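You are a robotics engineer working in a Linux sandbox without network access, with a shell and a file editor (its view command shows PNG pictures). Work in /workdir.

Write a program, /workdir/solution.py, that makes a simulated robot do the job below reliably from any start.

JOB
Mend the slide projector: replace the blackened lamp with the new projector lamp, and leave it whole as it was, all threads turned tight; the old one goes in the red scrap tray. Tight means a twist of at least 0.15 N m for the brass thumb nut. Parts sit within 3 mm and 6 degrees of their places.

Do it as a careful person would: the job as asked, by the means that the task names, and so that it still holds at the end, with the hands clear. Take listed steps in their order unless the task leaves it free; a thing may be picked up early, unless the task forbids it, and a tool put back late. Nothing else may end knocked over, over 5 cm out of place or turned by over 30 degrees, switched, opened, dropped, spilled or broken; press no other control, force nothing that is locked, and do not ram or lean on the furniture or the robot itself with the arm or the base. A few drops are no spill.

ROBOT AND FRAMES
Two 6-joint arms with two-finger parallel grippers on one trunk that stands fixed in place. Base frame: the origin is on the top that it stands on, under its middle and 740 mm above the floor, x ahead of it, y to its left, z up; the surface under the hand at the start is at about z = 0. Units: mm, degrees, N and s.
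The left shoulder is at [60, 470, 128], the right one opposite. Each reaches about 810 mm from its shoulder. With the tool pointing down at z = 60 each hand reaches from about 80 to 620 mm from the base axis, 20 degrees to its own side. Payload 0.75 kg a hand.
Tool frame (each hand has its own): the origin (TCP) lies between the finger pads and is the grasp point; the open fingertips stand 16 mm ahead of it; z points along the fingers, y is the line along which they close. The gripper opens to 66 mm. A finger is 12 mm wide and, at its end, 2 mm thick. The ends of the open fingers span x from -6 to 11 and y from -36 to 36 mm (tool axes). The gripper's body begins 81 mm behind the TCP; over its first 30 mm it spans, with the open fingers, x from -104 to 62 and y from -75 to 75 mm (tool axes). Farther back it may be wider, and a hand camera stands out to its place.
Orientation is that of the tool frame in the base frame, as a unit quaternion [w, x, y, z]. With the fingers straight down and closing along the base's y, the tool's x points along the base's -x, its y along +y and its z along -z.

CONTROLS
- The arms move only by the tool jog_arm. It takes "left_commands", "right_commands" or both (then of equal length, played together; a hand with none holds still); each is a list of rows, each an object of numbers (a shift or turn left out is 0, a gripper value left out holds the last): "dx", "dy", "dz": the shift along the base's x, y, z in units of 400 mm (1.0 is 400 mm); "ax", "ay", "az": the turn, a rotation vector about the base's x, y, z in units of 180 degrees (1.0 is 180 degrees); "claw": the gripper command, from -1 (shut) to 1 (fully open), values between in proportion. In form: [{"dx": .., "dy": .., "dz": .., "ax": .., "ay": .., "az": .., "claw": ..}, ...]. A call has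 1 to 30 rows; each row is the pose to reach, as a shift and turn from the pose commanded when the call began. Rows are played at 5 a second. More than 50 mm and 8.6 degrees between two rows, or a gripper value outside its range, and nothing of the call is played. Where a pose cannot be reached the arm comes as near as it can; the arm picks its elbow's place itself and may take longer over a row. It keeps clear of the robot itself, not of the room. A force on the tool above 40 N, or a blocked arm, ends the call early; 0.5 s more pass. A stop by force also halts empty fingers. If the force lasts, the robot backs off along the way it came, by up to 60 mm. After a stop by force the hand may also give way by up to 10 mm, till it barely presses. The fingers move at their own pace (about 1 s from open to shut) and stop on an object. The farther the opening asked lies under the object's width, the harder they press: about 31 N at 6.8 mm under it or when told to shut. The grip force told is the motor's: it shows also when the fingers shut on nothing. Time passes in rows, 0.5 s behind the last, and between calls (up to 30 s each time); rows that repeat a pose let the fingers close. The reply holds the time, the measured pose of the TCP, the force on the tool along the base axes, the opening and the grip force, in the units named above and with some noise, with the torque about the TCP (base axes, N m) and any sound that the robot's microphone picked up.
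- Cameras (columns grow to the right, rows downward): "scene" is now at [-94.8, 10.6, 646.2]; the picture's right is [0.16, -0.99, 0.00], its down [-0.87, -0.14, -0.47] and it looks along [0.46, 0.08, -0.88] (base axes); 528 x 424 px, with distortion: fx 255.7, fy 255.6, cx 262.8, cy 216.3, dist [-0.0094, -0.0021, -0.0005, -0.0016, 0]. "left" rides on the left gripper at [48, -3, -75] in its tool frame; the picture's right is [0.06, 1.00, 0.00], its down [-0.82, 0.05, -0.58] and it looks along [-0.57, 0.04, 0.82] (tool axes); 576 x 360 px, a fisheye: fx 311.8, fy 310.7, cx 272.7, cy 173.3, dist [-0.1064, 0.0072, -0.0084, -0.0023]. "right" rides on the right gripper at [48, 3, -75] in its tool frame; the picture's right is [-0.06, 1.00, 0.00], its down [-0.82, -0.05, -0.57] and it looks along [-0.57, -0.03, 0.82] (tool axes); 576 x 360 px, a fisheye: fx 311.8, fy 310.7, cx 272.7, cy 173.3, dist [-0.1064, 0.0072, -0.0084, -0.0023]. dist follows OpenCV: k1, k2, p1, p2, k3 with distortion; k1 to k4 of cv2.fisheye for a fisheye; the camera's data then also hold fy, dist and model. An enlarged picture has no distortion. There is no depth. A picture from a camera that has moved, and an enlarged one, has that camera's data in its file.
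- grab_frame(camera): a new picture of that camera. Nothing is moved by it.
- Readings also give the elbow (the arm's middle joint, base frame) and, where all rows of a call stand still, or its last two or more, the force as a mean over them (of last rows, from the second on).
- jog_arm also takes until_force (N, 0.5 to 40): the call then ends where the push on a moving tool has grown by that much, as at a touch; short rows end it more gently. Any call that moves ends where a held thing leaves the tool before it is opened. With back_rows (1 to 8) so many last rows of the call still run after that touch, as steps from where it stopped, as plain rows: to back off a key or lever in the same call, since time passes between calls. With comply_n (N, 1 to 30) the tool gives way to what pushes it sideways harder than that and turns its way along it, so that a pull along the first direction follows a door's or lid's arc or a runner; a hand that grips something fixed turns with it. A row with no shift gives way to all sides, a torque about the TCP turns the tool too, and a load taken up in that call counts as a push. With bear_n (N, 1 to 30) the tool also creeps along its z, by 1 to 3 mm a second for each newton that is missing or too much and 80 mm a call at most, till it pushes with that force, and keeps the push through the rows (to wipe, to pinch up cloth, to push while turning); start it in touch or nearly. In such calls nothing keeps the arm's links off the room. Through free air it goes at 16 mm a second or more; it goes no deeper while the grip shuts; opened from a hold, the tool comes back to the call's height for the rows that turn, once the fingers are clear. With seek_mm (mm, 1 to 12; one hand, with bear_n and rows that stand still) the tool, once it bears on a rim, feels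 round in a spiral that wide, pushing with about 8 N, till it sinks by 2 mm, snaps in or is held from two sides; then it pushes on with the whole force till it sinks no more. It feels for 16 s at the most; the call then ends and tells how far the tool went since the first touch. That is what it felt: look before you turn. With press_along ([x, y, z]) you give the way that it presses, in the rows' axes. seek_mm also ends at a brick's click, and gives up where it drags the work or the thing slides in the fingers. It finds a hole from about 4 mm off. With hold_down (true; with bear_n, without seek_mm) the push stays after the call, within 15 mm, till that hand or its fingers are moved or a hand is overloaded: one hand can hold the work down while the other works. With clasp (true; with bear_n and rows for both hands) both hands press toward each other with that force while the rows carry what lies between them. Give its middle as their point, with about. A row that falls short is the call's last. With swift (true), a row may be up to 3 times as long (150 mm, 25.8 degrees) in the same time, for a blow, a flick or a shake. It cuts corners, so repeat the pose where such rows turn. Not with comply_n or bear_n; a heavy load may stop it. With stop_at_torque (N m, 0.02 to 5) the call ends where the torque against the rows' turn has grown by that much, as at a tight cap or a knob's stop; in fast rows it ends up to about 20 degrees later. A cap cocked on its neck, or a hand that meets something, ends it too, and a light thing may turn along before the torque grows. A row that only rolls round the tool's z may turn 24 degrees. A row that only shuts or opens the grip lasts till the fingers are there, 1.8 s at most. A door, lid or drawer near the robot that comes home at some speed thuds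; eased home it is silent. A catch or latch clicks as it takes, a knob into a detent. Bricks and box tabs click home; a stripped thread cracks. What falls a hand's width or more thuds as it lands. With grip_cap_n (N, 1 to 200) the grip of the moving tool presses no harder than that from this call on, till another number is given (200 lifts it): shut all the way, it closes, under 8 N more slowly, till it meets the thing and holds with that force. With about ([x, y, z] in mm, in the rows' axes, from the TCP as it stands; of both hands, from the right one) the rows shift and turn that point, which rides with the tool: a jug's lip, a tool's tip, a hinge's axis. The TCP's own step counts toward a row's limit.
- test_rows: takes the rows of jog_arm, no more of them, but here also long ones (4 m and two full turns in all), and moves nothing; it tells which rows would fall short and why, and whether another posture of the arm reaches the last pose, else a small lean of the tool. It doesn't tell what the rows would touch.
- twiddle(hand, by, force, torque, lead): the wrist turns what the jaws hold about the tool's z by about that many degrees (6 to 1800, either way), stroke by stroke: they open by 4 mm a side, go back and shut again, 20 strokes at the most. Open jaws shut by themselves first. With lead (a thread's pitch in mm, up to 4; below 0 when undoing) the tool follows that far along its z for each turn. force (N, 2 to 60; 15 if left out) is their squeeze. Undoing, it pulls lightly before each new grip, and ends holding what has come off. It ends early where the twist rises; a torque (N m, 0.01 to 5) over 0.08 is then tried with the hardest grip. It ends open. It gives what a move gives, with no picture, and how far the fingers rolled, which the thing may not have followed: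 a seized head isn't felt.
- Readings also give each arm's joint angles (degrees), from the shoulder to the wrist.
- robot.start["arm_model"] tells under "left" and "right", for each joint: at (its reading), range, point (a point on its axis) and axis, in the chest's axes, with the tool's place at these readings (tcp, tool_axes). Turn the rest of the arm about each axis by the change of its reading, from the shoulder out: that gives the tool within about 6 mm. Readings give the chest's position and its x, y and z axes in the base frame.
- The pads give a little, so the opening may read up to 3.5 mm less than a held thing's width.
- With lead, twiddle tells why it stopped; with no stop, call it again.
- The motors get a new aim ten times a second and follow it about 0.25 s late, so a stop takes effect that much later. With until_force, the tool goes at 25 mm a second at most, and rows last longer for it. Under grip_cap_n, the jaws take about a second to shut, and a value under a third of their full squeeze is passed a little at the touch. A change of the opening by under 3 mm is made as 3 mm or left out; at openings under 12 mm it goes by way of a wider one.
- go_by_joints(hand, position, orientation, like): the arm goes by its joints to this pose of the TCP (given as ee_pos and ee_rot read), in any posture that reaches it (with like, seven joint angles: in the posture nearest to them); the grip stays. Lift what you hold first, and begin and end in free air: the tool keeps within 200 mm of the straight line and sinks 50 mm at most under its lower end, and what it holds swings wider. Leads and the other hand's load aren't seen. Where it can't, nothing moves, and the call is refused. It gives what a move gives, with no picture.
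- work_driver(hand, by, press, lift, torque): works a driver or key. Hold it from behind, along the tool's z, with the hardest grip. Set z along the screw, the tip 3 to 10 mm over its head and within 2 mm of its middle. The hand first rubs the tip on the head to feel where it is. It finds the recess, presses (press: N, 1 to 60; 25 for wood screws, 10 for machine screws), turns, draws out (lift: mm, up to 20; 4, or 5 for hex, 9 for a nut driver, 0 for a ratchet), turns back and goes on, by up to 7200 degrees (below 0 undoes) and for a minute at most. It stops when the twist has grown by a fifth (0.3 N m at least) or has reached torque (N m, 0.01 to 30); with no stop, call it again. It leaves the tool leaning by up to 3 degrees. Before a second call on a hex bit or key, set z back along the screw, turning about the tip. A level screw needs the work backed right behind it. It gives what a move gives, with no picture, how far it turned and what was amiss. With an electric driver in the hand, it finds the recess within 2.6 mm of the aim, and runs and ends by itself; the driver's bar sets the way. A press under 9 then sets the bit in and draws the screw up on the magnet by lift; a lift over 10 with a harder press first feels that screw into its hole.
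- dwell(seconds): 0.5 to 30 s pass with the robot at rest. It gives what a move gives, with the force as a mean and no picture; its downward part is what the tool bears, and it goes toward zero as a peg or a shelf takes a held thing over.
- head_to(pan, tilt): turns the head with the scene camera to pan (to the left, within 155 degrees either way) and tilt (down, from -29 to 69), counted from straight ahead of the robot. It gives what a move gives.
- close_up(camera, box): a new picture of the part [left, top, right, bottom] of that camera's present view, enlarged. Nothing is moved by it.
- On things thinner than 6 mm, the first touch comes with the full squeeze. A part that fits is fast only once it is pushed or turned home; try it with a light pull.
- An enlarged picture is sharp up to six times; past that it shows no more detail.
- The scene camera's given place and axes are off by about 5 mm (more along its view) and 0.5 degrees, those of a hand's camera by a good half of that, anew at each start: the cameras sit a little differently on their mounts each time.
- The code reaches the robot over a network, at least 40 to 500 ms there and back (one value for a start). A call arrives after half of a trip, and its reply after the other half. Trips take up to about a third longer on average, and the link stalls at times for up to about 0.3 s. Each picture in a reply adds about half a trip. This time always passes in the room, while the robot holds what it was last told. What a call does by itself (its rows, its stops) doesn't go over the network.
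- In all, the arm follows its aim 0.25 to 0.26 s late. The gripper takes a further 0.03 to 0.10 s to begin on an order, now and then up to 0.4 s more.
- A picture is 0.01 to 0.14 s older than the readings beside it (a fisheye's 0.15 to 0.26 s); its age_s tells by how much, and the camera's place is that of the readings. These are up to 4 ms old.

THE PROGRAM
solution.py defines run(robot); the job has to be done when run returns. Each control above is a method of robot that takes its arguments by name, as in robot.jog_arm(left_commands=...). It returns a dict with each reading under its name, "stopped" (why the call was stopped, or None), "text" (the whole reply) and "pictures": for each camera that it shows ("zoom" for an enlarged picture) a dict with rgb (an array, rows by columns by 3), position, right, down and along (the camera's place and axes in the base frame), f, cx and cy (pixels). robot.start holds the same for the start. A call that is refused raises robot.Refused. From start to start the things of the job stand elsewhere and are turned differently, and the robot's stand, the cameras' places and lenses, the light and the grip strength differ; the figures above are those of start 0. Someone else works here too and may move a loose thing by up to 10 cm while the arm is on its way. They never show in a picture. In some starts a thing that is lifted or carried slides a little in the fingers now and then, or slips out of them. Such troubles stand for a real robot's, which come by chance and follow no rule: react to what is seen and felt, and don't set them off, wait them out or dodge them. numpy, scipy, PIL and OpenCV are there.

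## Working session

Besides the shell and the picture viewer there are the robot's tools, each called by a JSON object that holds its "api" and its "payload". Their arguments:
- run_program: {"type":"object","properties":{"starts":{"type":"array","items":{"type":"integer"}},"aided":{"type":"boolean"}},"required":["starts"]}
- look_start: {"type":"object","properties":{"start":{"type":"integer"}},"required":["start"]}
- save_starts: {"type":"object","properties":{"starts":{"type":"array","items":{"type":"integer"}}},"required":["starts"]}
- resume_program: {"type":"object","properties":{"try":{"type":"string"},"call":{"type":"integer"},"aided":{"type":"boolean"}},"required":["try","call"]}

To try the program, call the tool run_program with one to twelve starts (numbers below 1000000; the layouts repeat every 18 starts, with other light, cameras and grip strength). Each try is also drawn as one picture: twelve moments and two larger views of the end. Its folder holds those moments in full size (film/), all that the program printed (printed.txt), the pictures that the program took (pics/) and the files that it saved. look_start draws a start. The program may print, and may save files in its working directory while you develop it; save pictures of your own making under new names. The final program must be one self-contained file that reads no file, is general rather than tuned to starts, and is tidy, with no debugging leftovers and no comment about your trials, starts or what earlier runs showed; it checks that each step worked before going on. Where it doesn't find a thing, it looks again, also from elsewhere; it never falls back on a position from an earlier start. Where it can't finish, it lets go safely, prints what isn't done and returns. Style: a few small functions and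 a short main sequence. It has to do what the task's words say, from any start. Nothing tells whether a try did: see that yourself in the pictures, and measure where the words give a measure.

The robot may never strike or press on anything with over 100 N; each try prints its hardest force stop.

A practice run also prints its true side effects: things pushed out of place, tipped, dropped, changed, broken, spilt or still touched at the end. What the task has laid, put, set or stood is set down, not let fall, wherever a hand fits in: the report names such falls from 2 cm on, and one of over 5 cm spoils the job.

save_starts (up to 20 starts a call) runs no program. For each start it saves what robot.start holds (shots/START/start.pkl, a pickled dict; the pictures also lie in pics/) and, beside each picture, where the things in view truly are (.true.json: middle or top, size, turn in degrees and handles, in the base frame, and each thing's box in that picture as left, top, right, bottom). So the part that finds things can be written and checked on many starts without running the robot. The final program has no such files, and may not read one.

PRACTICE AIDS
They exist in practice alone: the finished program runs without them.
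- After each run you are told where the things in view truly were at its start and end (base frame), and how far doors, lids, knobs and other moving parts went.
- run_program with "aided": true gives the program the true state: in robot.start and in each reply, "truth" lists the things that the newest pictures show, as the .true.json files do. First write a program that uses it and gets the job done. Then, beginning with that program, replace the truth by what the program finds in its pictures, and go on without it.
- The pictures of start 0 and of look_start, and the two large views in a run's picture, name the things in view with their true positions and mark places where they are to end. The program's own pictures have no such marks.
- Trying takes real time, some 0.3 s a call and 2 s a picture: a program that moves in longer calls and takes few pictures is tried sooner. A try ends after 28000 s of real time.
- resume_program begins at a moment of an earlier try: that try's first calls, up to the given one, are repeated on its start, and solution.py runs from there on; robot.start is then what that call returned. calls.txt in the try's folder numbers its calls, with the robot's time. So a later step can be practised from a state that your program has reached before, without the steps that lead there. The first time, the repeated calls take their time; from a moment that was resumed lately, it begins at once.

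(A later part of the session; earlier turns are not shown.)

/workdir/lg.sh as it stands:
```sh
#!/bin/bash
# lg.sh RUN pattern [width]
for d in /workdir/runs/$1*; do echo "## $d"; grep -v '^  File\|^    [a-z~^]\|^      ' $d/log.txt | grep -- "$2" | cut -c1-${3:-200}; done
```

```bash
cd /workdir; ./lg.sh 017 'FIT\|CAL\|END\|PRINT\|->' 130
```

```text
## /workdir/runs/017_start0
  FIT0 h look<spot<survey 0.87 n543 0.3s  | projector 0.89 [-5.3 -6.   3.6 -0.2 -0.2 -3.2] | thumb nut 0.94 [-0.3 -1.4  0.1  0.2 -
   -> projector [140.  102.6  90.8] axis [-0.  0.  1.] yaw -87 err [ 9.  -3.6 -3.8]
  FIT1 h sight<survey<prepare 0.87 n685 0.1s cam [ 1.1 -1.   5.1 -0.3 -0.1  0.1] | thumb nut 0.98 [ 0.  -0.1 -0.   0.   0.  -0. ] 
  FIT fingers [0.99, 0.95, 0.96] [-1.22  2.13 -1.12  0.13  0.21 -0.06 -0.15] [0.28 0.42 1.54 0.12 0.17 0.08 0.37]
  FIT2 l sight<calibrate<calibrate 0.59 n601 1.5s cam [-14.7  -2.1 -10.1   1.1  -4.2  -1.6] | thumb nut 1.00 [ 0.  -0.1  0.   0.  
  FIT3 l sight<calibrate<calibrate 0.87 n879 0.1s cam [ 6.   0.6  5.8  0.2 -1.6 -0.8] | thumb nut 0.93 [-0.1  0.   0.1 -0.  -0.   
  FIT4 l sight<calibrate<calibrate 0.79 n639 0.6s cam [-1.2 -5.4  1.6 -0.   0.  -0.1] | thumb nut 0.96 [ 0.3  0.1  0.4 -0.   0.   
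  FIT5 l sight<calibrate<calibrate 0.87 n831 0.1s cam [-2.1 -4.  -0.2 -1.3  0.6  0.5] | thumb nut 0.96 [ 0.1  0.   0.  -0.   0.  -
  FIT6 l sight<calibrate<calibrate 0.86 n977 0.1s cam [-1.3 -1.2  0.7 -0.2 -0.  -0. ] | thumb nut 0.97 [ 0.1 -0.1 -0.   0.   0.   
CAL left [-0.13  2.31 -2.49  4.86 -0.26 -1.42] [-1.14  2.85  2.82 -0.21 -0.1   0.28] [-1.44  2.15 -0.41  0.07  0.09 -0.04] [141.45
  FIT fingers [1.0, 0.55, 0.88] [-1.8   1.38 -1.32  0.32 -0.5   0.06 -0.28] [0.28 0.41 1.53 0.12 0.17 0.08 0.38]
  FIT7 r sight<calibrate<calibrate 0.84 n717 0.3s cam [ 9.6 -6.8 -8.9  0.3 -1.   3. ] | thumb nut 1.00 [-0.1  0.   0.1 -0.   0.   
  FIT8 r sight<calibrate<calibrate 0.83 n854 0.3s cam [ 1.5 -5.5 -0.9  0.  -0.1 -0.1] | thumb nut 0.99 [ 0.1  0.  -0.1 -0.   0.   
  FIT9 r sight<calibrate<calibrate 0.84 n807 0.3s cam [ 0.2 -0.4 -0.4  0.2 -0.2  0. ] | thumb nut 0.96 [ 0.1  0.   0.  -0.   0.   
  FIT10 r sight<calibrate<calibrate 0.85 n913 0.3s cam [-1.7  0.1  0.1  0.   0.4 -0.2] | thumb nut 0.97 [ 0.  0.  0.  0.  0. -0.] 
  FIT11 r sight<calibrate<calibrate 0.81 n803 0.4s cam [ 0.2 -0.   0.  -0.1 -0.1  0.1] | thumb nut 1.00 [ 0.1  0.1  0.  -0.   0.  
CAL right [ 0.51 -0.15 -0.62 -1.49  0.68 -1.65] [-1.48 -3.21 -0.99  0.21 -0.25 -0.36] [-1.86  1.22 -0.34  0.27 -0.37  0.01] [145.5
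  FIT12 h look<spot<survey 0.92 n309 0.0s  | scrap tray 0.99 [-2.6 -1.5  1.8  0.  -0.5  4. ]
   -> scrap tray [258.1 322.9  16.8] axis [-0.01 -0.    1.  ] yaw 76 err [ 1.9  7.1 -1.8]
  FIT13 h look<spot<survey 0.42 n353 1.1s  | scrap tray 0.47 [11.4  3.4 -0.1 -1.8 -0.3  9.4]
   -> scrap tray [266.3 332.4  15. ] axis [0. 0. 1.] yaw 156 err [-6.3 -2.4  0. ]
  FIT14 h look<spot<survey 0.41 n353 1.0s  | scrap tray 0.46 [ 14.5   4.3   0.1  -1.5  -0.6 -14.4]
   -> scrap tray [263.1 331.2  15. ] axis [0. 0. 1.] yaw 0 err [-3.1 -1.2  0. ]
  FIT15 h look<spot<survey 0.73 n391 0.4s  | lamp board 0.79 [ 0.9 -5.  -9.3 -2.   1.   1.9]
   -> lamp board [ 272.6 -249.3    1.1] axis [0.02 0.03 1.  ] yaw 110 err [-4.6  9.3  9.9]
  FIT16 h look<spot<survey 0.84 n394 0.1s  | lamp board 0.89 [-4.4 -2.7 -1.7 -0.2 -0.   2.5]
   -> lamp board [ 267.3 -247.     8.7] axis [-0.  0.  1.] yaw -69 err [0.7 7.  2.3]
  FIT17 h look<spot<survey 0.33 n397 1.1s  | lamp board 0.42 [ 6.3 -1.1  2.   0.1 -1.7  5.6]
   -> lamp board [ 271.7 -244.3   10.4] axis [0. 0. 1.] yaw 36 err [-3.7  4.3  0.6]
  FIT18 h look<spot<survey 0.30 n395 1.0s  | lamp board 0.45 [-1.3  7.8  0.1 -0.9 -0.5 -9.2]
   -> lamp board [ 271.7 -244.3   10.4] axis [0. 0. 1.] yaw -144 err [-3.7  4.3  0.6]
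  FIT19 h look<spot<survey 0.49 n228 1.1s  | new lamp 0.65 [  7.7  -8.8   0.4   3.1  -2.4 -11.9]
   -> new lamp [ 237.1 -238.3   18.4] axis [-0.67 -0.74 -0.07] yaw 47 err [-3.1  8.3  5.6]
  FIT20 h look<spot<survey 0.89 n214 0.0s  | new lamp 0.98 [-4.   3.   4.   0.2  0.9  5.4]
   -> new lamp [ 233.1 -237.3   22. ] axis [-0.75 -0.66  0.01] yaw 169 err [0.9 7.3 2. ]
PRINT Done.
END t 48.5 cpu 12
## /workdir/runs/017_start16
  FIT0 h look<spot<survey 0.90 n533 0.1s  | projector 0.97 [-1.1  1.1 -8.7  0.8 -0.5 -1.2] | thumb nut 0.64 [-0.5  1.   0.   0.1  
   -> projector [204.4 -59.2  78.5] axis [-0.01 -0.01  1.  ] yaw -49 err [-5.4 -6.8  8.5]
  FIT1 h sight<survey<prepare 0.90 n642 0.1s cam [-8.3 -6.4 -6.8 -0.2  0.6 -0.2] | thumb nut 0.95 [ 0.1 -0.1  0.   0.   0.  -0. ] 
  FIT fingers [1.0, 0.61, 0.94] [ 2.03  3.67 -1.23  0.17 -0.22  0.16 -0.24] [0.26 0.42 1.52 0.11 0.16 0.08 0.37]
  FIT2 r sight<calibrate<calibrate 0.84 n852 0.3s cam [-2.5  0.5 -0.3 -0.3  2.2 -0.6] | thumb nut 0.94 [ 0.   0.1  0.   0.   0.  -
  FIT3 r sight<calibrate<calibrate 0.87 n831 0.1s cam [-1.3 -1.  -0.2 -0.1  0.   0.3] | thumb nut 0.97 [ 0.1 -0.1  0.  -0.   0.  -
  FIT4 r sight<calibrate<calibrate 0.86 n853 0.1s cam [-0.8 -0.   0.3  0.  -0.  -0.1] | thumb nut 0.94 [0.1 0.1 0.1 0.  0.  0. ] |
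  FIT5 r sight<calibrate<calibrate 0.85 n948 0.1s cam [-0.2 -2.5 -1.2 -0.4 -0.1  0.4] | thumb nut 0.97 [-0.1 -0.   0.1 -0.  -0.  -
  FIT6 r sight<calibrate<calibrate 0.82 n971 0.3s cam [-0.9  0.1 -0.   0.   0.1  0.1] | thumb nut 0.94 [-0.1  0.   0.  -0.  -0.  -
CAL right [ 0.19  0.12 -0.23 -1.54 -0.12  1.46] [ 0.5  -0.16 -0.11  0.12 -0.3   0.08] [ 1.38  3.39 -1.79  0.02 -0.02  0.15] [155.4
  FIT fingers [0.99, 0.54, 0.5] [ 0.2  -0.89  5.01  0.33  0.32 -0.06 -0.02] [0.28 0.4  1.49 0.12 0.17 0.08 0.38]
  FIT7 l sight<calibrate<calibrate 0.94 n704 0.1s cam [-6.   0.5  5.5 -1.3  1.1  0.6] | thumb nut 1.00 [ 0.  -0.1  0.  -0.   0.   
  FIT8 l sight<calibrate<calibrate 0.90 n844 0.1s cam [ 2.1  0.1  1.3 -0.3 -0.1  0.3] | thumb nut 0.98 [-0.2  0.   0.1 -0.   0.   
  FIT9 l sight<calibrate<calibrate 0.84 n748 0.3s cam [-0.7 -0.7 -0.3  0.6 -0.1 -0.3] | thumb nut 0.83 [-0.1  0.1  0.  -0.  -0.  -
  FIT10 l sight<calibrate<calibrate 0.86 n955 0.1s cam [ 0.7  0.3 -0.5  0.1 -0.2  0.2] | thumb nut 0.94 [-0.1  0.   0.  -0.  -0.  
  FIT11 l sight<calibrate<calibrate 0.90 n865 0.1s cam [-0.1 -0.   0.8 -0.1  0.1  0. ] | thumb nut 0.96 [-0. -0.  0. -0.  0.  0.] 
CAL left [ 1.12  0.73 -0.71 -1.4  -0.83  0.81] [-0.03  0.83 -0.56 -0.01 -0.22 -0.02] [ 0.24 -1.05  6.1   0.06  0.05 -0.08] [155.33
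  FIT12 h look<spot<survey 0.92 n396 0.0s  | scrap tray 1.00 [-3.  -3.7  5.8  0.6 -0.4 -1.3]
   -> scrap tray [ 50.  252.6  20.8] axis [-0.01 -0.01  1.  ] yaw 95
  FIT13 h look<spot<survey 0.32 n391 1.0s  | scrap tray 0.47 [ 2.9  4.3 -1.2  0.1  0.8  4.6]
   -> scrap tray [ 53.  256.4  15. ] axis [0. 0. 1.] yaw 168
  FIT14 h look<spot<survey 0.33 n386 0.9s  | scrap tray 0.42 [ -7.5 -13.1  -1.7   0.1  -0.2   2.1]
   -> scrap tray [ 55.4 256.8  15. ] axis [0. 0. 1.] yaw 48
  FIT15 h look<spot<survey 0.51 n385 1.0s  | scrap tray 0.57 [  9.2 -11.2  -1.4   1.5  -0.3   4.8]
   -> scrap tray [ 67.2 241.4  13.6] axis [-0.   -0.03  1.  ] yaw 5
  FIT16 h look<spot<survey 0.78 n400 0.3s  | lamp board 0.84 [ 0.8  2.9 -1.2 -0.1  0.2  5.5]
   -> lamp board [ 109.2 -311.7    9.2] axis [0. 0. 1.] yaw 65 err [1.8 0.7 1.8]
  FIT17 h look<spot<survey 0.91 n399 0.0s  | lamp board 0.96 [ 0.8  2.9 -1.2 -0.1  0.3  5.5]
   -> lamp board [ 109.3 -311.8    9.2] axis [0. 0. 1.] yaw -115 err [1.7 0.8 1.8]
  FIT18 r look<spot<find 0.33 n317 1.3s  | new lamp 0.44 [-5.4  2.2 -0.7  2.7 -4.7 -5.1]
   -> new lamp [ 115.3 -289.5   18. ] axis [0.81 0.59 0.  ] yaw 36 err [-12.3   9.5   6. ]
  FIT19 r look<spot<find 0.87 n353 0.0s  | new lamp 0.93 [-5.1 -4.4  5.   0.1  0.4  1.5]
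   -> new lamp [ 104.5 -280.4   23. ] axis [ 0.97  0.23 -0.01] yaw 169 err [-1.5  0.4  1. ]
  FIT20 r look<spot<find 0.31 n270 1.3s  | new lamp 0.39 [ 4.4  1.2 -2.8 -8.   5.3  2.8]
   -> new lamp [ 123.8 -295.8   18. ] axis [0.5  0.87 0.  ] yaw 60 err [-20.8  15.8   6. ]
  FIT21 r look<spot<find 0.29 n265 1.3s  | new lamp 0.35 [ 3.6  3.2 -1.6 -8.5  1.   1.2]
   -> new lamp [ 134.3 -299.8   18. ] axis [0.1  0.99 0.  ] yaw 84 err [-31.3  19.8   6. ]
PRINT Done.
END t 54.8 cpu 12
## /workdir/runs/017_start4
  FIT0 h look<spot<survey 0.89 n528 0.1s  | projector 0.99 [ 5.9  5.9 -7.1 -0.4 -0.4  1.8] | thumb nut 0.97 [ 3.5  4.1 -0.3 -0.3  
   -> projector [184.8  91.3  80.1] axis [-0.01  0.01  1.  ] yaw 38 err [-0.8 -0.3  6.9]
  FIT1 h sight<survey<prepare 0.96 n649 0.1s cam [ 0.8 -4.4 -6.7 -0.1 -0.   0.1] | thumb nut 0.98 [ 0. -0.  0. -0.  0. -0.] | thum
  FIT fingers [1.0, 0.67, 0.55] [-0.64  2.07  2.48 -0.01  0.26  0.23 -0.08] [0.25 0.42 1.47 0.11 0.15 0.07 0.37]
  FIT2 l sight<calibrate<calibrate 0.94 n773 0.3s cam [-1.6 -3.5 -0.3  0.2 -3.  -0.7] | thumb nut 1.00 [-0.1 -0.   0.  -0.  -0.  -
  FIT3 l sight<calibrate<calibrate 0.85 n914 0.1s cam [ 1.6 -1.   1.8 -0.2 -0.2  0.5] | thumb nut 0.98 [-0.1  0.   0.1  0.  -0.  -
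  FIT4 l sight<calibrate<calibrate 0.84 n873 0.3s cam [-0.7  0.7  0.9  0.5  0.3 -0.4] | thumb nut 0.97 [-0.1  0.1 -0.  -0.   0.  -
  FIT5 l sight<calibrate<calibrate 0.91 n845 0.1s cam [-0.2 -0.1 -0.2  0.2 -0.1  0.8] | thumb nut 1.00 [ 0.2 -0.  -0.  -0.   0.  -
  FIT6 l sight<calibrate<calibrate 0.90 n883 0.1s cam [-0.5 -0.5 -0.5 -0.1 -0.3 -0.1] | thumb nut 0.95 [-0.   0.1  0.  -0.   0.   
CAL left [-0.27  0.39 -0.09  3.13 -0.12 -0.81] [ 0.43  1.22  0.5  -0.07 -0.29 -0.04] [-1.04  1.78  3.39 -0.09  0.19  0.19] [128.45
  FIT fingers [1.0, 0.83, 0.85] [ 2.13  1.34 -1.12  0.56 -0.45  0.15 -0.25] [0.3  0.4  1.54 0.12 0.17 0.09 0.38]
  FIT7 r sight<calibrate<calibrate 0.94 n747 0.3s cam [ 9.2 -2.  -4.  -2.5 -2.7  1. ] | thumb nut 0.99 [-0. -0.  0. -0.  0. -0.] |
  FIT8 r sight<calibrate<calibrate 0.92 n845 0.1s cam [ 2.  -2.   0.2  0.3 -0.2  0.6] | thumb nut 1.00 [-0.   0.   0.1 -0.  -0.   
  FIT9 r sight<calibrate<calibrate 0.86 n846 0.3s cam [-0.6 -1.1  0.5  0.6  0.5 -0.5] | thumb nut 0.96 [-0.1  0.1  0.2 -0.  -0.   
  FIT10 r sight<calibrate<calibrate 0.91 n882 0.1s cam [ 2.4  0.6  0.2  0.2 -0.5  0.7] | thumb nut 0.96 [-0.1 -0.   0.1  0.   0.  
  FIT11 r sight<calibrate<calibrate 0.90 n949 0.1s cam [ 0.7 -0.2 -0.3 -0.3 -0.2  0.5] | thumb nut 0.99 [-0.1  0.   0.1 -0.   0.  
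CAL right [-1.35 -0.03 -1.23  3.18 -0.92 -1.65] [-2.06 -0.79 -0.19  0.15  0.73 -0.33] [ 1.83  1.13 -1.08  0.38  0.02  0.18] [135. 
  FIT12 h look<spot<survey 0.98 n401 0.0s  | scrap tray 1.00 [-0.7  2.3  7.2 -0.1 -0.7  1.4]
   -> scrap tray [  -2.7 -203.2   22.2] axis [-0.01  0.    1.  ] yaw 49
  FIT13 h look<spot<survey 0.27 n394 1.0s  | scrap tray 0.38 [-6.8 -1.7 -3.9  0.4 -0.2  0.3]
   -> scrap tray [  -2.  -205.5   15. ] axis [0. 0. 1.] yaw 168
  FIT14 h look<spot<survey 0.27 n397 1.0s  | scrap tray 0.36 [-7.1 19.7 -2.5 -0.1  0.1 -3.8]
   -> scrap tray [  -4.2 -205.2   15. ] axis [0. 0. 1.] yaw 0
  FIT15 h look<spot<survey 0.25 n399 1.0s  | scrap tray 0.36 [-16.9  11.3  -1.2  -0.5  -0.   -1.4]
   -> scrap tray [  -4.2 -202.9   15. ] axis [0. 0. 1.] yaw 96
  FIT16 h look<spot<survey 0.90 n305 0.1s  | lamp board 0.96 [ 1.5 -6.  -2.1 -0.1 -0.1 -2.9]
   -> lamp board [354.9 225.5   8.3] axis [-0.  0.  1.] yaw 33 err [-2.9  0.5  2.7]
  FIT17 h look<spot<survey 0.71 n303 0.4s  | lamp board 0.75 [ 1.3 -6.1 -1.9 -0.  -0.  -2.9]
   -> lamp board [354.7 225.4   8.5] axis [-0.  0.  1.] yaw -147 err [-2.7  0.6  2.5]
  FIT18 h look<spot<survey 0.48 n321 1.1s  | lamp board 0.54 [-1.1 -5.   1.2  0.7 -0.9 -8.9]
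   -> lamp board [362.8 225.   11.6] axis [-0.02 -0.01  1.  ] yaw 123 err [-10.8   1.   -0.6]
  FIT19 h look<spot<survey 0.44 n316 1.1s  | lamp board 0.49 [ 3.1 -2.3 -1.5 -1.5  1.8 -8.9]
   -> lamp board [363.8 230.   10.4] axis [0. 0. 1.] yaw -48 err [-11.8  -4.    0.6]
PRINT Trouble: the new lamp is not to be found
PRINT Not done: look round
END t 84.7 cpu 11
```

```bash
cd /workdir; ls; wc -l src/*.py
```

```text
batool.py
dev.py
exp_common.py
fake.py
fits.py
lg.sh
mk.py
mkexp.sh
mkres.py
mont.py
o1.txt
o2.txt
old
pics
runs
shots
solution.py
src
start0
t1.py
t2.py
t3.py
t4.py
t5.py
zdev.py
  141 src/a_geom.py
  321 src/b_fit.py
   59 src/c_kin.py
  174 src/d_shapes.py
  265 src/e_arm.py
  211 src/f_bench.py
  143 src/g_moves.py
  375 src/h_handle.py
   84 src/i_main.py
 1773 total
```

```bash
cd /workdir; cat src/a_geom.py src/b_fit.py
```

```text
from collections import namedtuple
from functools import lru_cache
from itertools import islice, product

import numpy as np
import cv2
from scipy import ndimage
from scipy.linalg import block_diag
from scipy.spatial import ConvexHull
from scipy.spatial.transform import Rotation

UP = np.array([0., 0., 1.])


# ---------------------------------------------------------------- poses (4 x 4, mm and degrees)

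def pose(p=(0, 0, 0), R=None):
    T = np.eye(4)
    T[:3, 3] = p
    if R is not None:
        T[:3, :3] = R
    return T


def rot(v):
    return cv2.Rodrigues(np.radians(np.asarray(v, float)))[0]


def rotvec(R):
    return Rotation.from_matrix(R[:3, :3]).as_rotvec(degrees=True)


def spin(axis, angle):
    """Turns about x, y or z (0, 1, 2), for one angle or many."""
    i, j, a = (axis + 1) % 3, (axis + 2) % 3, np.radians(angle)
    T = np.zeros(np.shape(a) + (4, 4)) + np.eye(4)
    T[..., i, i], T[..., i, j], T[..., j, i], T[..., j, j] = np.cos(a), -np.sin(a), np.sin(a), np.cos(a)
    return T


def flat(x, y, z=0., yaw=0.):
    return pose((x, y, z)) @ spin(2, yaw)


def inv(T):
    return pose(-T[:3, :3].T @ T[:3, 3], T[:3, :3].T)


def apply(T, pts):
    """Points moved by one pose or by many."""
    return np.asarray(pts, float) @ np.swapaxes(T[..., :3, :3], -1, -2) + (T[:3, 3] if T.ndim == 2 else T[:, None, :3, 3])


def nudge(v):
    return pose(v[:3], rot(v[3:]))


def gap(A, B):
    """Shift and turn, along the base axes, that take pose A to pose B."""
    return np.r_[B[:3, 3] - A[:3, 3], rotvec(B[:3, :3] @ A[:3, :3].T)]


def moved(T, v):
    return pose(T[:3, 3] + v[:3], rot(v[3:]) @ T[:3, :3])


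def raised(T, by):
    return pose(by * UP) @ T


def backed(T, by):
    return T @ pose(-by * UP)


def bearing(v):
    return np.degrees(np.arctan2(v[1], v[0]))


def wrap(a, period=360.):
    return (a + period / 2) % period - period / 2


def unit(v):
    v = np.asarray(v, float)
    return v / np.maximum(np.linalg.norm(v, axis=-1, keepdims=True), 1e-9)


def norm(v):
    return float(np.linalg.norm(v))


# ---------------------------------------------------------------- pictures

class View:
    """A picture with its lens; T is the camera's pose."""

    def __init__(self, pic):
        self.rgb = np.asarray(pic['rgb'])
        self.h, self.w = self.rgb.shape[:2]
        axes = np.column_stack([pic['right'], pic['down'], pic['along']])
        self.T = pose(pic['position'], Rotation.from_matrix(axes).as_matrix())
        self.f = np.array([pic['f'], pic.get('fy', pic['f'])])
        self.c = np.array([pic['cx'], pic['cy']])
        self.dist = pic.get('dist')
        self.fisheye = pic.get('model') == 'fisheye'

    def pixels(self, q):
        """Pixels of points given in the camera's frame."""
        q = np.asarray(q, float)
        k = self.dist
        if self.fisheye:
            r = np.maximum(np.hypot(q[..., 0], q[..., 1]), 1e-9)
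            a = np.arctan2(r, q[..., 2])
            b = np.minimum(a, 1.15) ** 2
            xy = q[..., :2] * (a * (1 + b * (k[0] + b * (k[1] + b * (k[2] + b * k[3])))) / r)[..., None]
        else:
            xy = q[..., :2] / np.maximum(q[..., 2:], 1.)
            if k is not None:
                x, y = xy[..., 0], xy[..., 1]
                b = np.minimum(x * x + y * y, 3.)
                s = 1 + b * (k[0] + b * (k[1] + b * k[4]))
                xy = np.stack([x * s + 2 * k[2] * x * y + k[3] * (b + 2 * x * x),
                               y * s + k[2] * (b + 2 * y * y) + 2 * k[3] * x * y], -1)
        return xy * self.f + self.c

    def rays(self, uv):
        """Unit rays, in the camera's frame, through these pixels."""
        want = (np.asarray(uv, float) - self.c) / self.f
        xy = want.copy()
        for _ in range(12):
            if self.fisheye:
                a = np.maximum(np.linalg.norm(xy, axis=-1, keepdims=True), 1e-9)
                q = np.concatenate([xy / a * np.sin(a), np.cos(a)], -1)
            else:
                q = unit(np.concatenate([xy, np.ones_like(xy[..., :1])], -1))
            xy = xy + want - (self.pixels(q * 1000) - self.c) / self.f
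        return q

    def inside(self, uv, margin=0):
        return ((uv[..., 0] >= margin) & (uv[..., 0] <= self.w - 1 - margin) &
                (uv[..., 1] >= margin) & (uv[..., 1] <= self.h - 1 - margin))


# ---------------------------------------------------------------- shapes, and fitting them to pictures

class Solid:
    """A convex piece. Its sharp edges always show, its blunt ones only as an outline."""

    def __init__(self, pts, tint=None, sharp=40., hides=True, shows=True):
        self.pts = np.asarray(pts, float)
        self.tint, self.hides, self.shows = tint, hides, shows
        hull = ConvexHull(self.pts)
        self.planes = np.unique(hull.equations.round(5) + (0, 0, 0, 0.1), axis=0)
        face, corner = np.nonzero(hull.neighbors > np.arange(len(hull.neighbors))[:, None])
        sides = np.stack([hull.equations[face, :3], hull.equations[hull.neighbors[face, corner], :3]], 1)
        ends = np.stack([hull.simplices[face, (corner + 1) % 3], hull.simplices[face, (corner + 2) % 3]], 1)
        bend = (sides[:, 0] * sides[:, 1]).sum(1)
        real = bend < 0.99999
        self.ends, self.sides = ends[real], sides[real]
        self.sharp = bend[real] < np.cos(np.radians(sharp))
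        self.centre = (self.pts.max(0) + self.pts.min(0)) / 2
        self.radius = np.linalg.norm(self.pts - self.centre, axis=1).max()

    def edges(self, eye):
        facing = np.einsum('nsk,nk->ns', self.sides, eye - self.pts[self.ends[:, 0]]) > 0
        return self.ends[(facing[:, 0] != facing[:, 1]) | (self.sharp & facing[:, 0])]

    def span(self, eye, rays):
        """Where the rays enter and leave the piece, in units of their length."""
        slope = rays @ self.planes[:, :3].T
        with np.errstate(divide='ignore', invalid='ignore'):
            t = -(self.planes[:, :3] @ eye + self.planes[:, 3]) / np.where(slope == 0, 1e-12, slope)
        return np.where(slope < 0, t, -1e9).max(1), np.where(slope >= 0, t, 1e9).min(1)


class Mark:
    """A line on a surface that faces along `normal`: a hole's rim, a slot, a seam."""
    hides, shows, tint = False, True, None

    def __init__(self, pts, normal, closed=True):
        self.pts, self.normal = np.asarray(pts, float), np.asarray(normal, float)
        i = np.arange(len(self.pts) - (not closed))
        self.ends = np.stack([i, (i + 1) % len(self.pts)], 1)

    def edges(self, eye):
        return self.ends[unit(eye - self.pts[self.ends[:, 0]]) @ self.normal > 0.08]


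def box(x, y, z, round_=0., **kw):
    corners = np.array([(a, b, c) for a in x for b in y for c in z], float)
    if not round_:
        return Solid(corners, **kw)
    out = np.sign(corners - corners.mean(0))
    ball = unit([(i, j, 3 - i - j) for i in range(4) for j in range(4 - i)])
    return Solid(((corners - round_ * out)[:, None] + round_ * out[:, None] * ball).reshape(-1, 3), **kw)


def ring(r, h, at=(0, 0), axis='z', n=32):
    a = np.arange(n) * 2 * np.pi / n
    u, v, w = at[0] + r * np.cos(a), at[1] + r * np.sin(a), np.full(n, float(h))
    return np.column_stack({'z': (u, v, w), 'x': (w, u, v), 'y': (u, w, v)}[axis])


def lathe(profile, at=(0, 0), axis='z', n=32, **kw):
    return Solid(np.vstack([ring(r, h, at, axis, n) for r, h in profile]), **kw)


def hidden(things, q, slack=0.8):
    """Which of the points q lie behind a piece of things = [(pieces, pose)], all in the camera's frame."""
    out = np.zeros(len(q), bool)
    far = np.linalg.norm(q, axis=1)
    for pieces, T in things:
        eye, rays = inv(T)[:3, 3], (q / far[:, None]) @ T[:3, :3]
        for s in pieces:
            if s.hides:
                to = s.centre - eye
                near = np.nonzero(~out & (to @ to - (rays @ to) ** 2 < s.radius ** 2))[0]
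                if len(near):
                    enter, leave = s.span(eye, rays[near])
                    out[near[(np.minimum(leave, far[near]) - np.maximum(enter, 0) > slack)]] = True
    return out


def outline(view, things, used, step):
    """Points about `step` pixels apart on the visible edges of the used things.

    Rows: thing, piece, first corner, second corner, way between them, point (3), way ahead (3)."""
    rows = []
    for k in used:
        pieces, T = things[k]
        eye = inv(T)[:3, 3]
        for j, s in enumerate(pieces):
            ends = s.edges(eye) if s.shows else ()
            if not len(ends):
                continue
            a, b = s.pts[ends[:, 0]], s.pts[ends[:, 1]]
            qa, qb = apply(T, a), apply(T, b)
            size = np.linalg.norm(view.pixels(qa) - view.pixels(qb), axis=1)
            size = np.where((qa[:, 2] > 8) & (qb[:, 2] > 8), np.minimum(size, 2000), 0)
            total = np.cumsum(size)
            at = np.arange(step / 2, total[-1], step)
            e = np.searchsorted(total, at)
            t = (1 - (total[e] - at) / size[e])[:, None]
            rows.append(np.column_stack([np.full(len(e), k), np.full(len(e), j), ends[e], t,
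                                         a[e] + t * (b[e] - a[e]), unit(b[e] - a[e])]))
    rows = np.vstack(rows) if rows else np.zeros((0, 11))
    q = placed(rows, [T for _, T in things])
    keep = view.inside(view.pixels(q), 3) & (q[:, 2] > 0.42 * np.linalg.norm(q, axis=1))
    rows, q = rows[keep], q[keep]
    return rows[~hidden(things, q)]


def placed(rows, poses, ahead=0.):
    T = np.asarray(poses)[rows[:, 0].astype(int)]
    return np.einsum('nij,nj->ni', T[:, :3, :3], rows[:, 5:8] + ahead * rows[:, 8:11]) + T[:, :3, 3]


def tones(view):
    """The picture in tones that make edges in shade and in light about equally strong."""
    if not hasattr(view, 'tones'):
        rgb = cv2.GaussianBlur(view.rgb.astype(np.float32), (0, 0), 0.8)
        t = np.log(rgb + 0.25 * np.median(rgb) + 4)
        grey = t.mean(2, keepdims=True)
        view.tones = np.ascontiguousarray(grey + 1.6 * (t - grey))
    return view.tones


def across(view, rows, poses, reach):
    """Pixels and normals of outline points, and the strength of edges up to `reach` pixels to both sides."""
    uv = view.pixels(placed(rows, poses))
    along = unit(view.pixels(placed(rows, poses, 0.2)) - uv)
    normal = along[:, ::-1] * (1, -1)
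    s = np.arange(-reach - 2, reach + 3)
    total = 0
    for side in (-2, -1, 0, 1, 2):
        at = (uv + side * along)[:, None] + s[None, :, None] * normal[:, None]
        total = total + cv2.remap(tones(view), at.astype(np.float32), None, cv2.INTER_LINEAR,
                                  borderMode=cv2.BORDER_REPLICATE) / 5
    return uv, normal, np.linalg.norm(total[:, 2:] - total[:, :-2], axis=2) / 2


EDGE = 0.022        # strength from which a change of tone counts as an edge


def match(view, rows, poses, spread):
    """For each outline point the likeliest edge: its pixel, the normal and a weight."""
    reach = int(2.5 * spread + 2)
    uv, normal, g = across(view, rows, poses, reach)
    mid = g[:, 1:-1]
    s = np.arange(-reach, reach + 1)
    clear = mid ** 2 / (mid ** 2 + (2 * EDGE) ** 2)
    score = np.where((mid >= g[:, :-2]) & (mid > g[:, 2:]) & (mid > EDGE / 2), clear, 0) * np.exp(-0.5 * (s / spread) ** 2)
    best, i = score.argmax(1), np.arange(len(uv))
    lo, top, hi = g[i, best], g[i, best + 1], g[i, best + 2]
    off = s[best] + np.clip(0.5 * (hi - lo) / np.maximum(2 * top - lo - hi, 1e-9), -0.5, 0.5)
    return uv + off[:, None] * normal, normal, np.where(score[i, best] > 0, clear[i, best], 0)


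class Fit:
    """Moves the things in one or more views till their edges lie on the pictures' edges.

    scenes(x) gives for each view its things as [(pieces, pose in the camera's frame)]; x is drawn
    toward 0 with the given spread; `used` tells which things count, the others only hide."""

    def __init__(self, views, scenes, spread, used, x=None, steps=(8, 5, 3, 2, 1.5, 1.5), gap_px=5):
        spread = np.asarray(spread, float)
        prior = np.diag(spread ** -2.) if spread.ndim == 1 else np.linalg.inv(spread)
        self.views, self.scenes = views, scenes
        self.x = np.zeros(len(prior)) if x is None else np.array(x, float)
        self.info = np.zeros_like(prior)
        for px in steps:
            self.rows = [outline(v, s, used, gap_px * (2 if px > 3 else 1)) for v, s in zip(views, scenes(self.x))]
            if sum(map(len, self.rows)) < 6:
                self.off = self.weight = self.thing = np.zeros(0)
                break
            self.found = [match(v, r, [T for _, T in s], px) if len(r) else (np.zeros((0, 2)),) * 2 + (np.zeros(0),)
                          for v, r, s in zip(views, self.rows, scenes(self.x))]
            self.weight = np.concatenate([f[2] for f in self.found])
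            self.thing = np.concatenate([r[:, 0] for r in self.rows])
            start, off = self.x, self.misses(self.x)
            J = np.column_stack([(self.misses(start + d) - off) / 0.01 for d in 0.01 * np.eye(len(start))])
            for _ in range(4):
                self.off = off + J @ (self.x - start)
                w = self.weight / (1 + (self.off / (0.5 * px)) ** 2) / (4 * max(px / 1.5, 1))
                self.info = J.T @ (J * w[:, None])
                self.x = self.x - np.linalg.solve(self.info + prior, J.T @ (w * self.off) + prior @ self.x)
        self.cov = np.linalg.inv(self.info + prior)

    def misses(self, x):
        return np.concatenate([((v.pixels(placed(r, [T for _, T in s])) - f[0]) * f[1]).sum(1)
                               for v, r, s, f in zip(self.views, self.rows, self.scenes(x), self.found)])

    def share(self, thing=None, px=1.2):
        """The part of the outline (of that thing) that lies on an edge; a short outline counts less."""
        of = self.thing == thing if thing is not None else self.thing >= 0
        return float(np.sum((np.abs(self.off[of]) < px) & (self.weight[of] > 0.15)) / max(of.sum(), 30))


def shifts(view, things, used, reach, most=4):
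    """The turns of the camera (about its own x and y) that best slide the outline onto edges."""
    rows = outline(view, things, used, 8)
    if len(rows) < 6:
        return [np.zeros(3)]
    uv, normal, _ = across(view, rows, [T for _, T in things], 1)
    gx, gy = (cv2.Sobel(tones(view), cv2.CV_32F, i, 1 - i) / 8 for i in (1, 0))
    way = np.round(np.arctan2(normal[:, 1], normal[:, 0]) / np.pi * 8).astype(int) % 8
    score = np.zeros((2 * reach + 1,) * 2, np.float32)
    for k in set(way):
        c, s = np.cos(k * np.pi / 8), np.sin(k * np.pi / 8)
        g = np.maximum(((c * gx + s * gy) ** 2 - 3 * (c * gy - s * gx) ** 2).sum(2), 0).astype(np.float32)
        g = np.pad(cv2.GaussianBlur(cv2.dilate(g / (g + 4 * EDGE ** 2), np.ones((3, 3))), (0, 0), 2.5), reach)
        for u, v in uv[way == k].round().astype(int):
            score += g[v:v + 2 * reach + 1, u:u + 2 * reach + 1]
    v, u = np.nonzero(score >= cv2.dilate(score, np.ones((11, 11))))
    best = np.argsort(-score[v, u])[:most]
    a, b = view.rays(uv.mean(0) + np.column_stack([u[best], v[best]]) - reach), view.rays(uv.mean(0))
    return list(np.degrees(np.cross(a, b)))


# ---------------------------------------------------------------- colours, and finding things by them
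# Tints are log(red / green) and log(blue / green), counted from the table's in the same camera.

TINTS = {'teal': (-0.15, 0.08), 'brass': (0.27, -0.7), 'red': (0.75, 0.), 'blue': (-0.24, 0.55), 'wood': (0.25, -0.15),
         'copper': (0.5, -0.4), 'steel': (0.06, 0.17), 'dark': None}


def hues(view):
    if not hasattr(view, 'hues'):
        t = np.log(cv2.GaussianBlur(view.rgb.astype(np.float32), (0, 0), 1.) + 4)
        view.hues = np.dstack([t[..., 0] - t[..., 1], t[..., 2] - t[..., 1], t[..., 1]])
    return view.hues


def table_hue(view):
    """The commonest colour of what lies in front of the robot."""
    spots = np.mgrid[0:450:8, -400:400:8, 0:1].reshape(3, -1).T
    q = apply(inv(view.T), spots)
    uv = view.pixels(q).round().astype(int)
    uv = uv[view.inside(uv) & (q[:, 2] > 50)]
    seen = hues(view)[uv[:, 1], uv[:, 0]]
    seen = seen[seen[:, 2] > np.percentile(seen[:, 2], 80) - 0.6]
    hue = np.median(seen, 0)
    for reach in (0.12, 0.08, 0.05, 0.05):
        hue = np.median(seen[np.linalg.norm(seen[:, :2] - hue[:2], axis=1) < reach], 0)
    return hue


def tinted(view, table, tint):
    """For each pixel, from 0 to 1, how well it shows this tint."""
    off = hues(view) - table.astype(np.float32)
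    light = np.clip(2.5 * off[..., 2] + 2.6, 0, 1)
    if tint == 'dark':
        return 1 - np.clip(2.5 * off[..., 2] + 1.7, 0, 1)
    if tint == 'table':
        return light * np.exp(-0.5 * ((off[..., :2] ** 2).sum(2) / 0.04 ** 2 + np.maximum(off[..., 2], 0) ** 2 / 0.2 ** 2))
    want = np.float32(TINTS[tint])
    much = np.clip(off[..., :2] @ want / (want @ want), 0.7, 1.7)
    near = np.exp(-0.5 * ((off[..., :2] - much[..., None] * want) ** 2).sum(2) / (0.02 + 0.2 * norm(want)) ** 2)
    return near * light if tint == 'steel' else near


def paint(view, scene, value=lambda piece: 1):
    """A picture of scene = [(pieces, pose in the camera's frame)], each piece with its value."""
    out = np.zeros((view.h, view.w), np.uint8)
    pieces = [(s, apply(T, s.pts)) for some, T in scene for s in some if isinstance(s, Solid)]
    for s, q in sorted(pieces, key=lambda p: -np.linalg.norm(p[1], axis=1).mean()):
        if q[:, 2].max() > 20:
            cv2.fillConvexPoly(out, cv2.convexHull(np.clip(view.pixels(q), -4000, 4000).round().astype(np.int32)), value(s))
    return out


def on_level(view, uv, z):
    """Where the ray through a pixel is at this height."""
    ray = view.T[:3, :3] @ view.rays(np.asarray(uv, float))
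    return view.T[:3, 3] + ray * (z - view.T[2, 3]) / min(ray[2], -0.05)


def guesses(view, thing, parts, others, likely):
    """Poses of a thing on the table (with its parts, [(pieces, pose on it)]) that suit the colours, best first.

    others: what else is known to be in the picture; likely(point) tells where the thing may be."""
    names, table, eye = list(TINTS), table_hue(view), inv(view.T)
    unknown = cv2.dilate(paint(view, others), np.ones((3, 3))) > 0
    maps = {k: np.where(unknown, 0, 2 * tinted(view, table, k) ** 0.5 - 1).astype(np.float32)
            for k in {s.tint for some, _ in parts for s in some if s.tint}}
    _, _, stats, centres = cv2.connectedComponentsWithStats(np.uint8(maps[thing.tint] > 0.3))
    blobs = [centres[i] for i in np.argsort(-stats[:, 4]) if i and stats[i, 4] > 5]
    out = []
    for rest in thing.rests:
        middle = apply(rest, thing.centre)
        period = thing.period if rest[2, 2] ** 2 > 0.5 else 360
        for seed in [p for p in (on_level(view, uv, middle[2]) for uv in blobs[:60]) if likely(p)][:5]:
            for yaw in np.arange(0, max(period, 1), 12):
                T = flat(*seed[:2], 0, yaw) @ pose(-middle * (1, 1, 0)) @ rest
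                drawn = paint(view, [(some, eye @ T @ at) for some, at in parts], lambda s: names.index(s.tint) + 1 if s.tint else 99)
                cover, shift = slide(drawn, {names.index(k) + 1: m for k, m in maps.items()})
                out.append((cover, pose(on_level(view, view.pixels(apply(eye, seed)) + shift, seed[2]) - seed) @ T))
    distinct = []
    for cover, T in sorted(out, key=lambda g: -g[0]):
        if cover > 0.05 and all(norm(gap(T, other) * (1, 1, 1, 0.8, 0.8, 0.8)) > 30 for other in distinct):
            distinct.append(T)
        if len(distinct) == 4:
            break
    return distinct


def slide(drawn, maps):
    """How well, from -1 to 1, a drawing's values can be laid on their maps, and the shift that does it."""
    x, y, w, h = cv2.boundingRect(drawn)
    if w * h < 9 or w * h > drawn.size * 0.9:
        return -1., np.zeros(2)
    r, total, weight = int(0.5 * max(w, h)) + 2, 0, 0
    for value, m in maps.items():
        mask = np.float32(drawn[y:y + h, x:x + w] == value)
        if mask.any():
            window = cv2.getRectSubPix(m, (w + 2 * r, h + 2 * r), (x + (w - 1) / 2, y + (h - 1) / 2))
            total = total + cv2.matchTemplate(window, mask, cv2.TM_CCORR) / mask.sum() ** 0.7
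            weight += mask.sum() ** 0.3
    if not weight:
        return -1., np.zeros(2)
    _, best, _, at = cv2.minMaxLoc(total)
    return best / weight, np.array(at, float) - r
```

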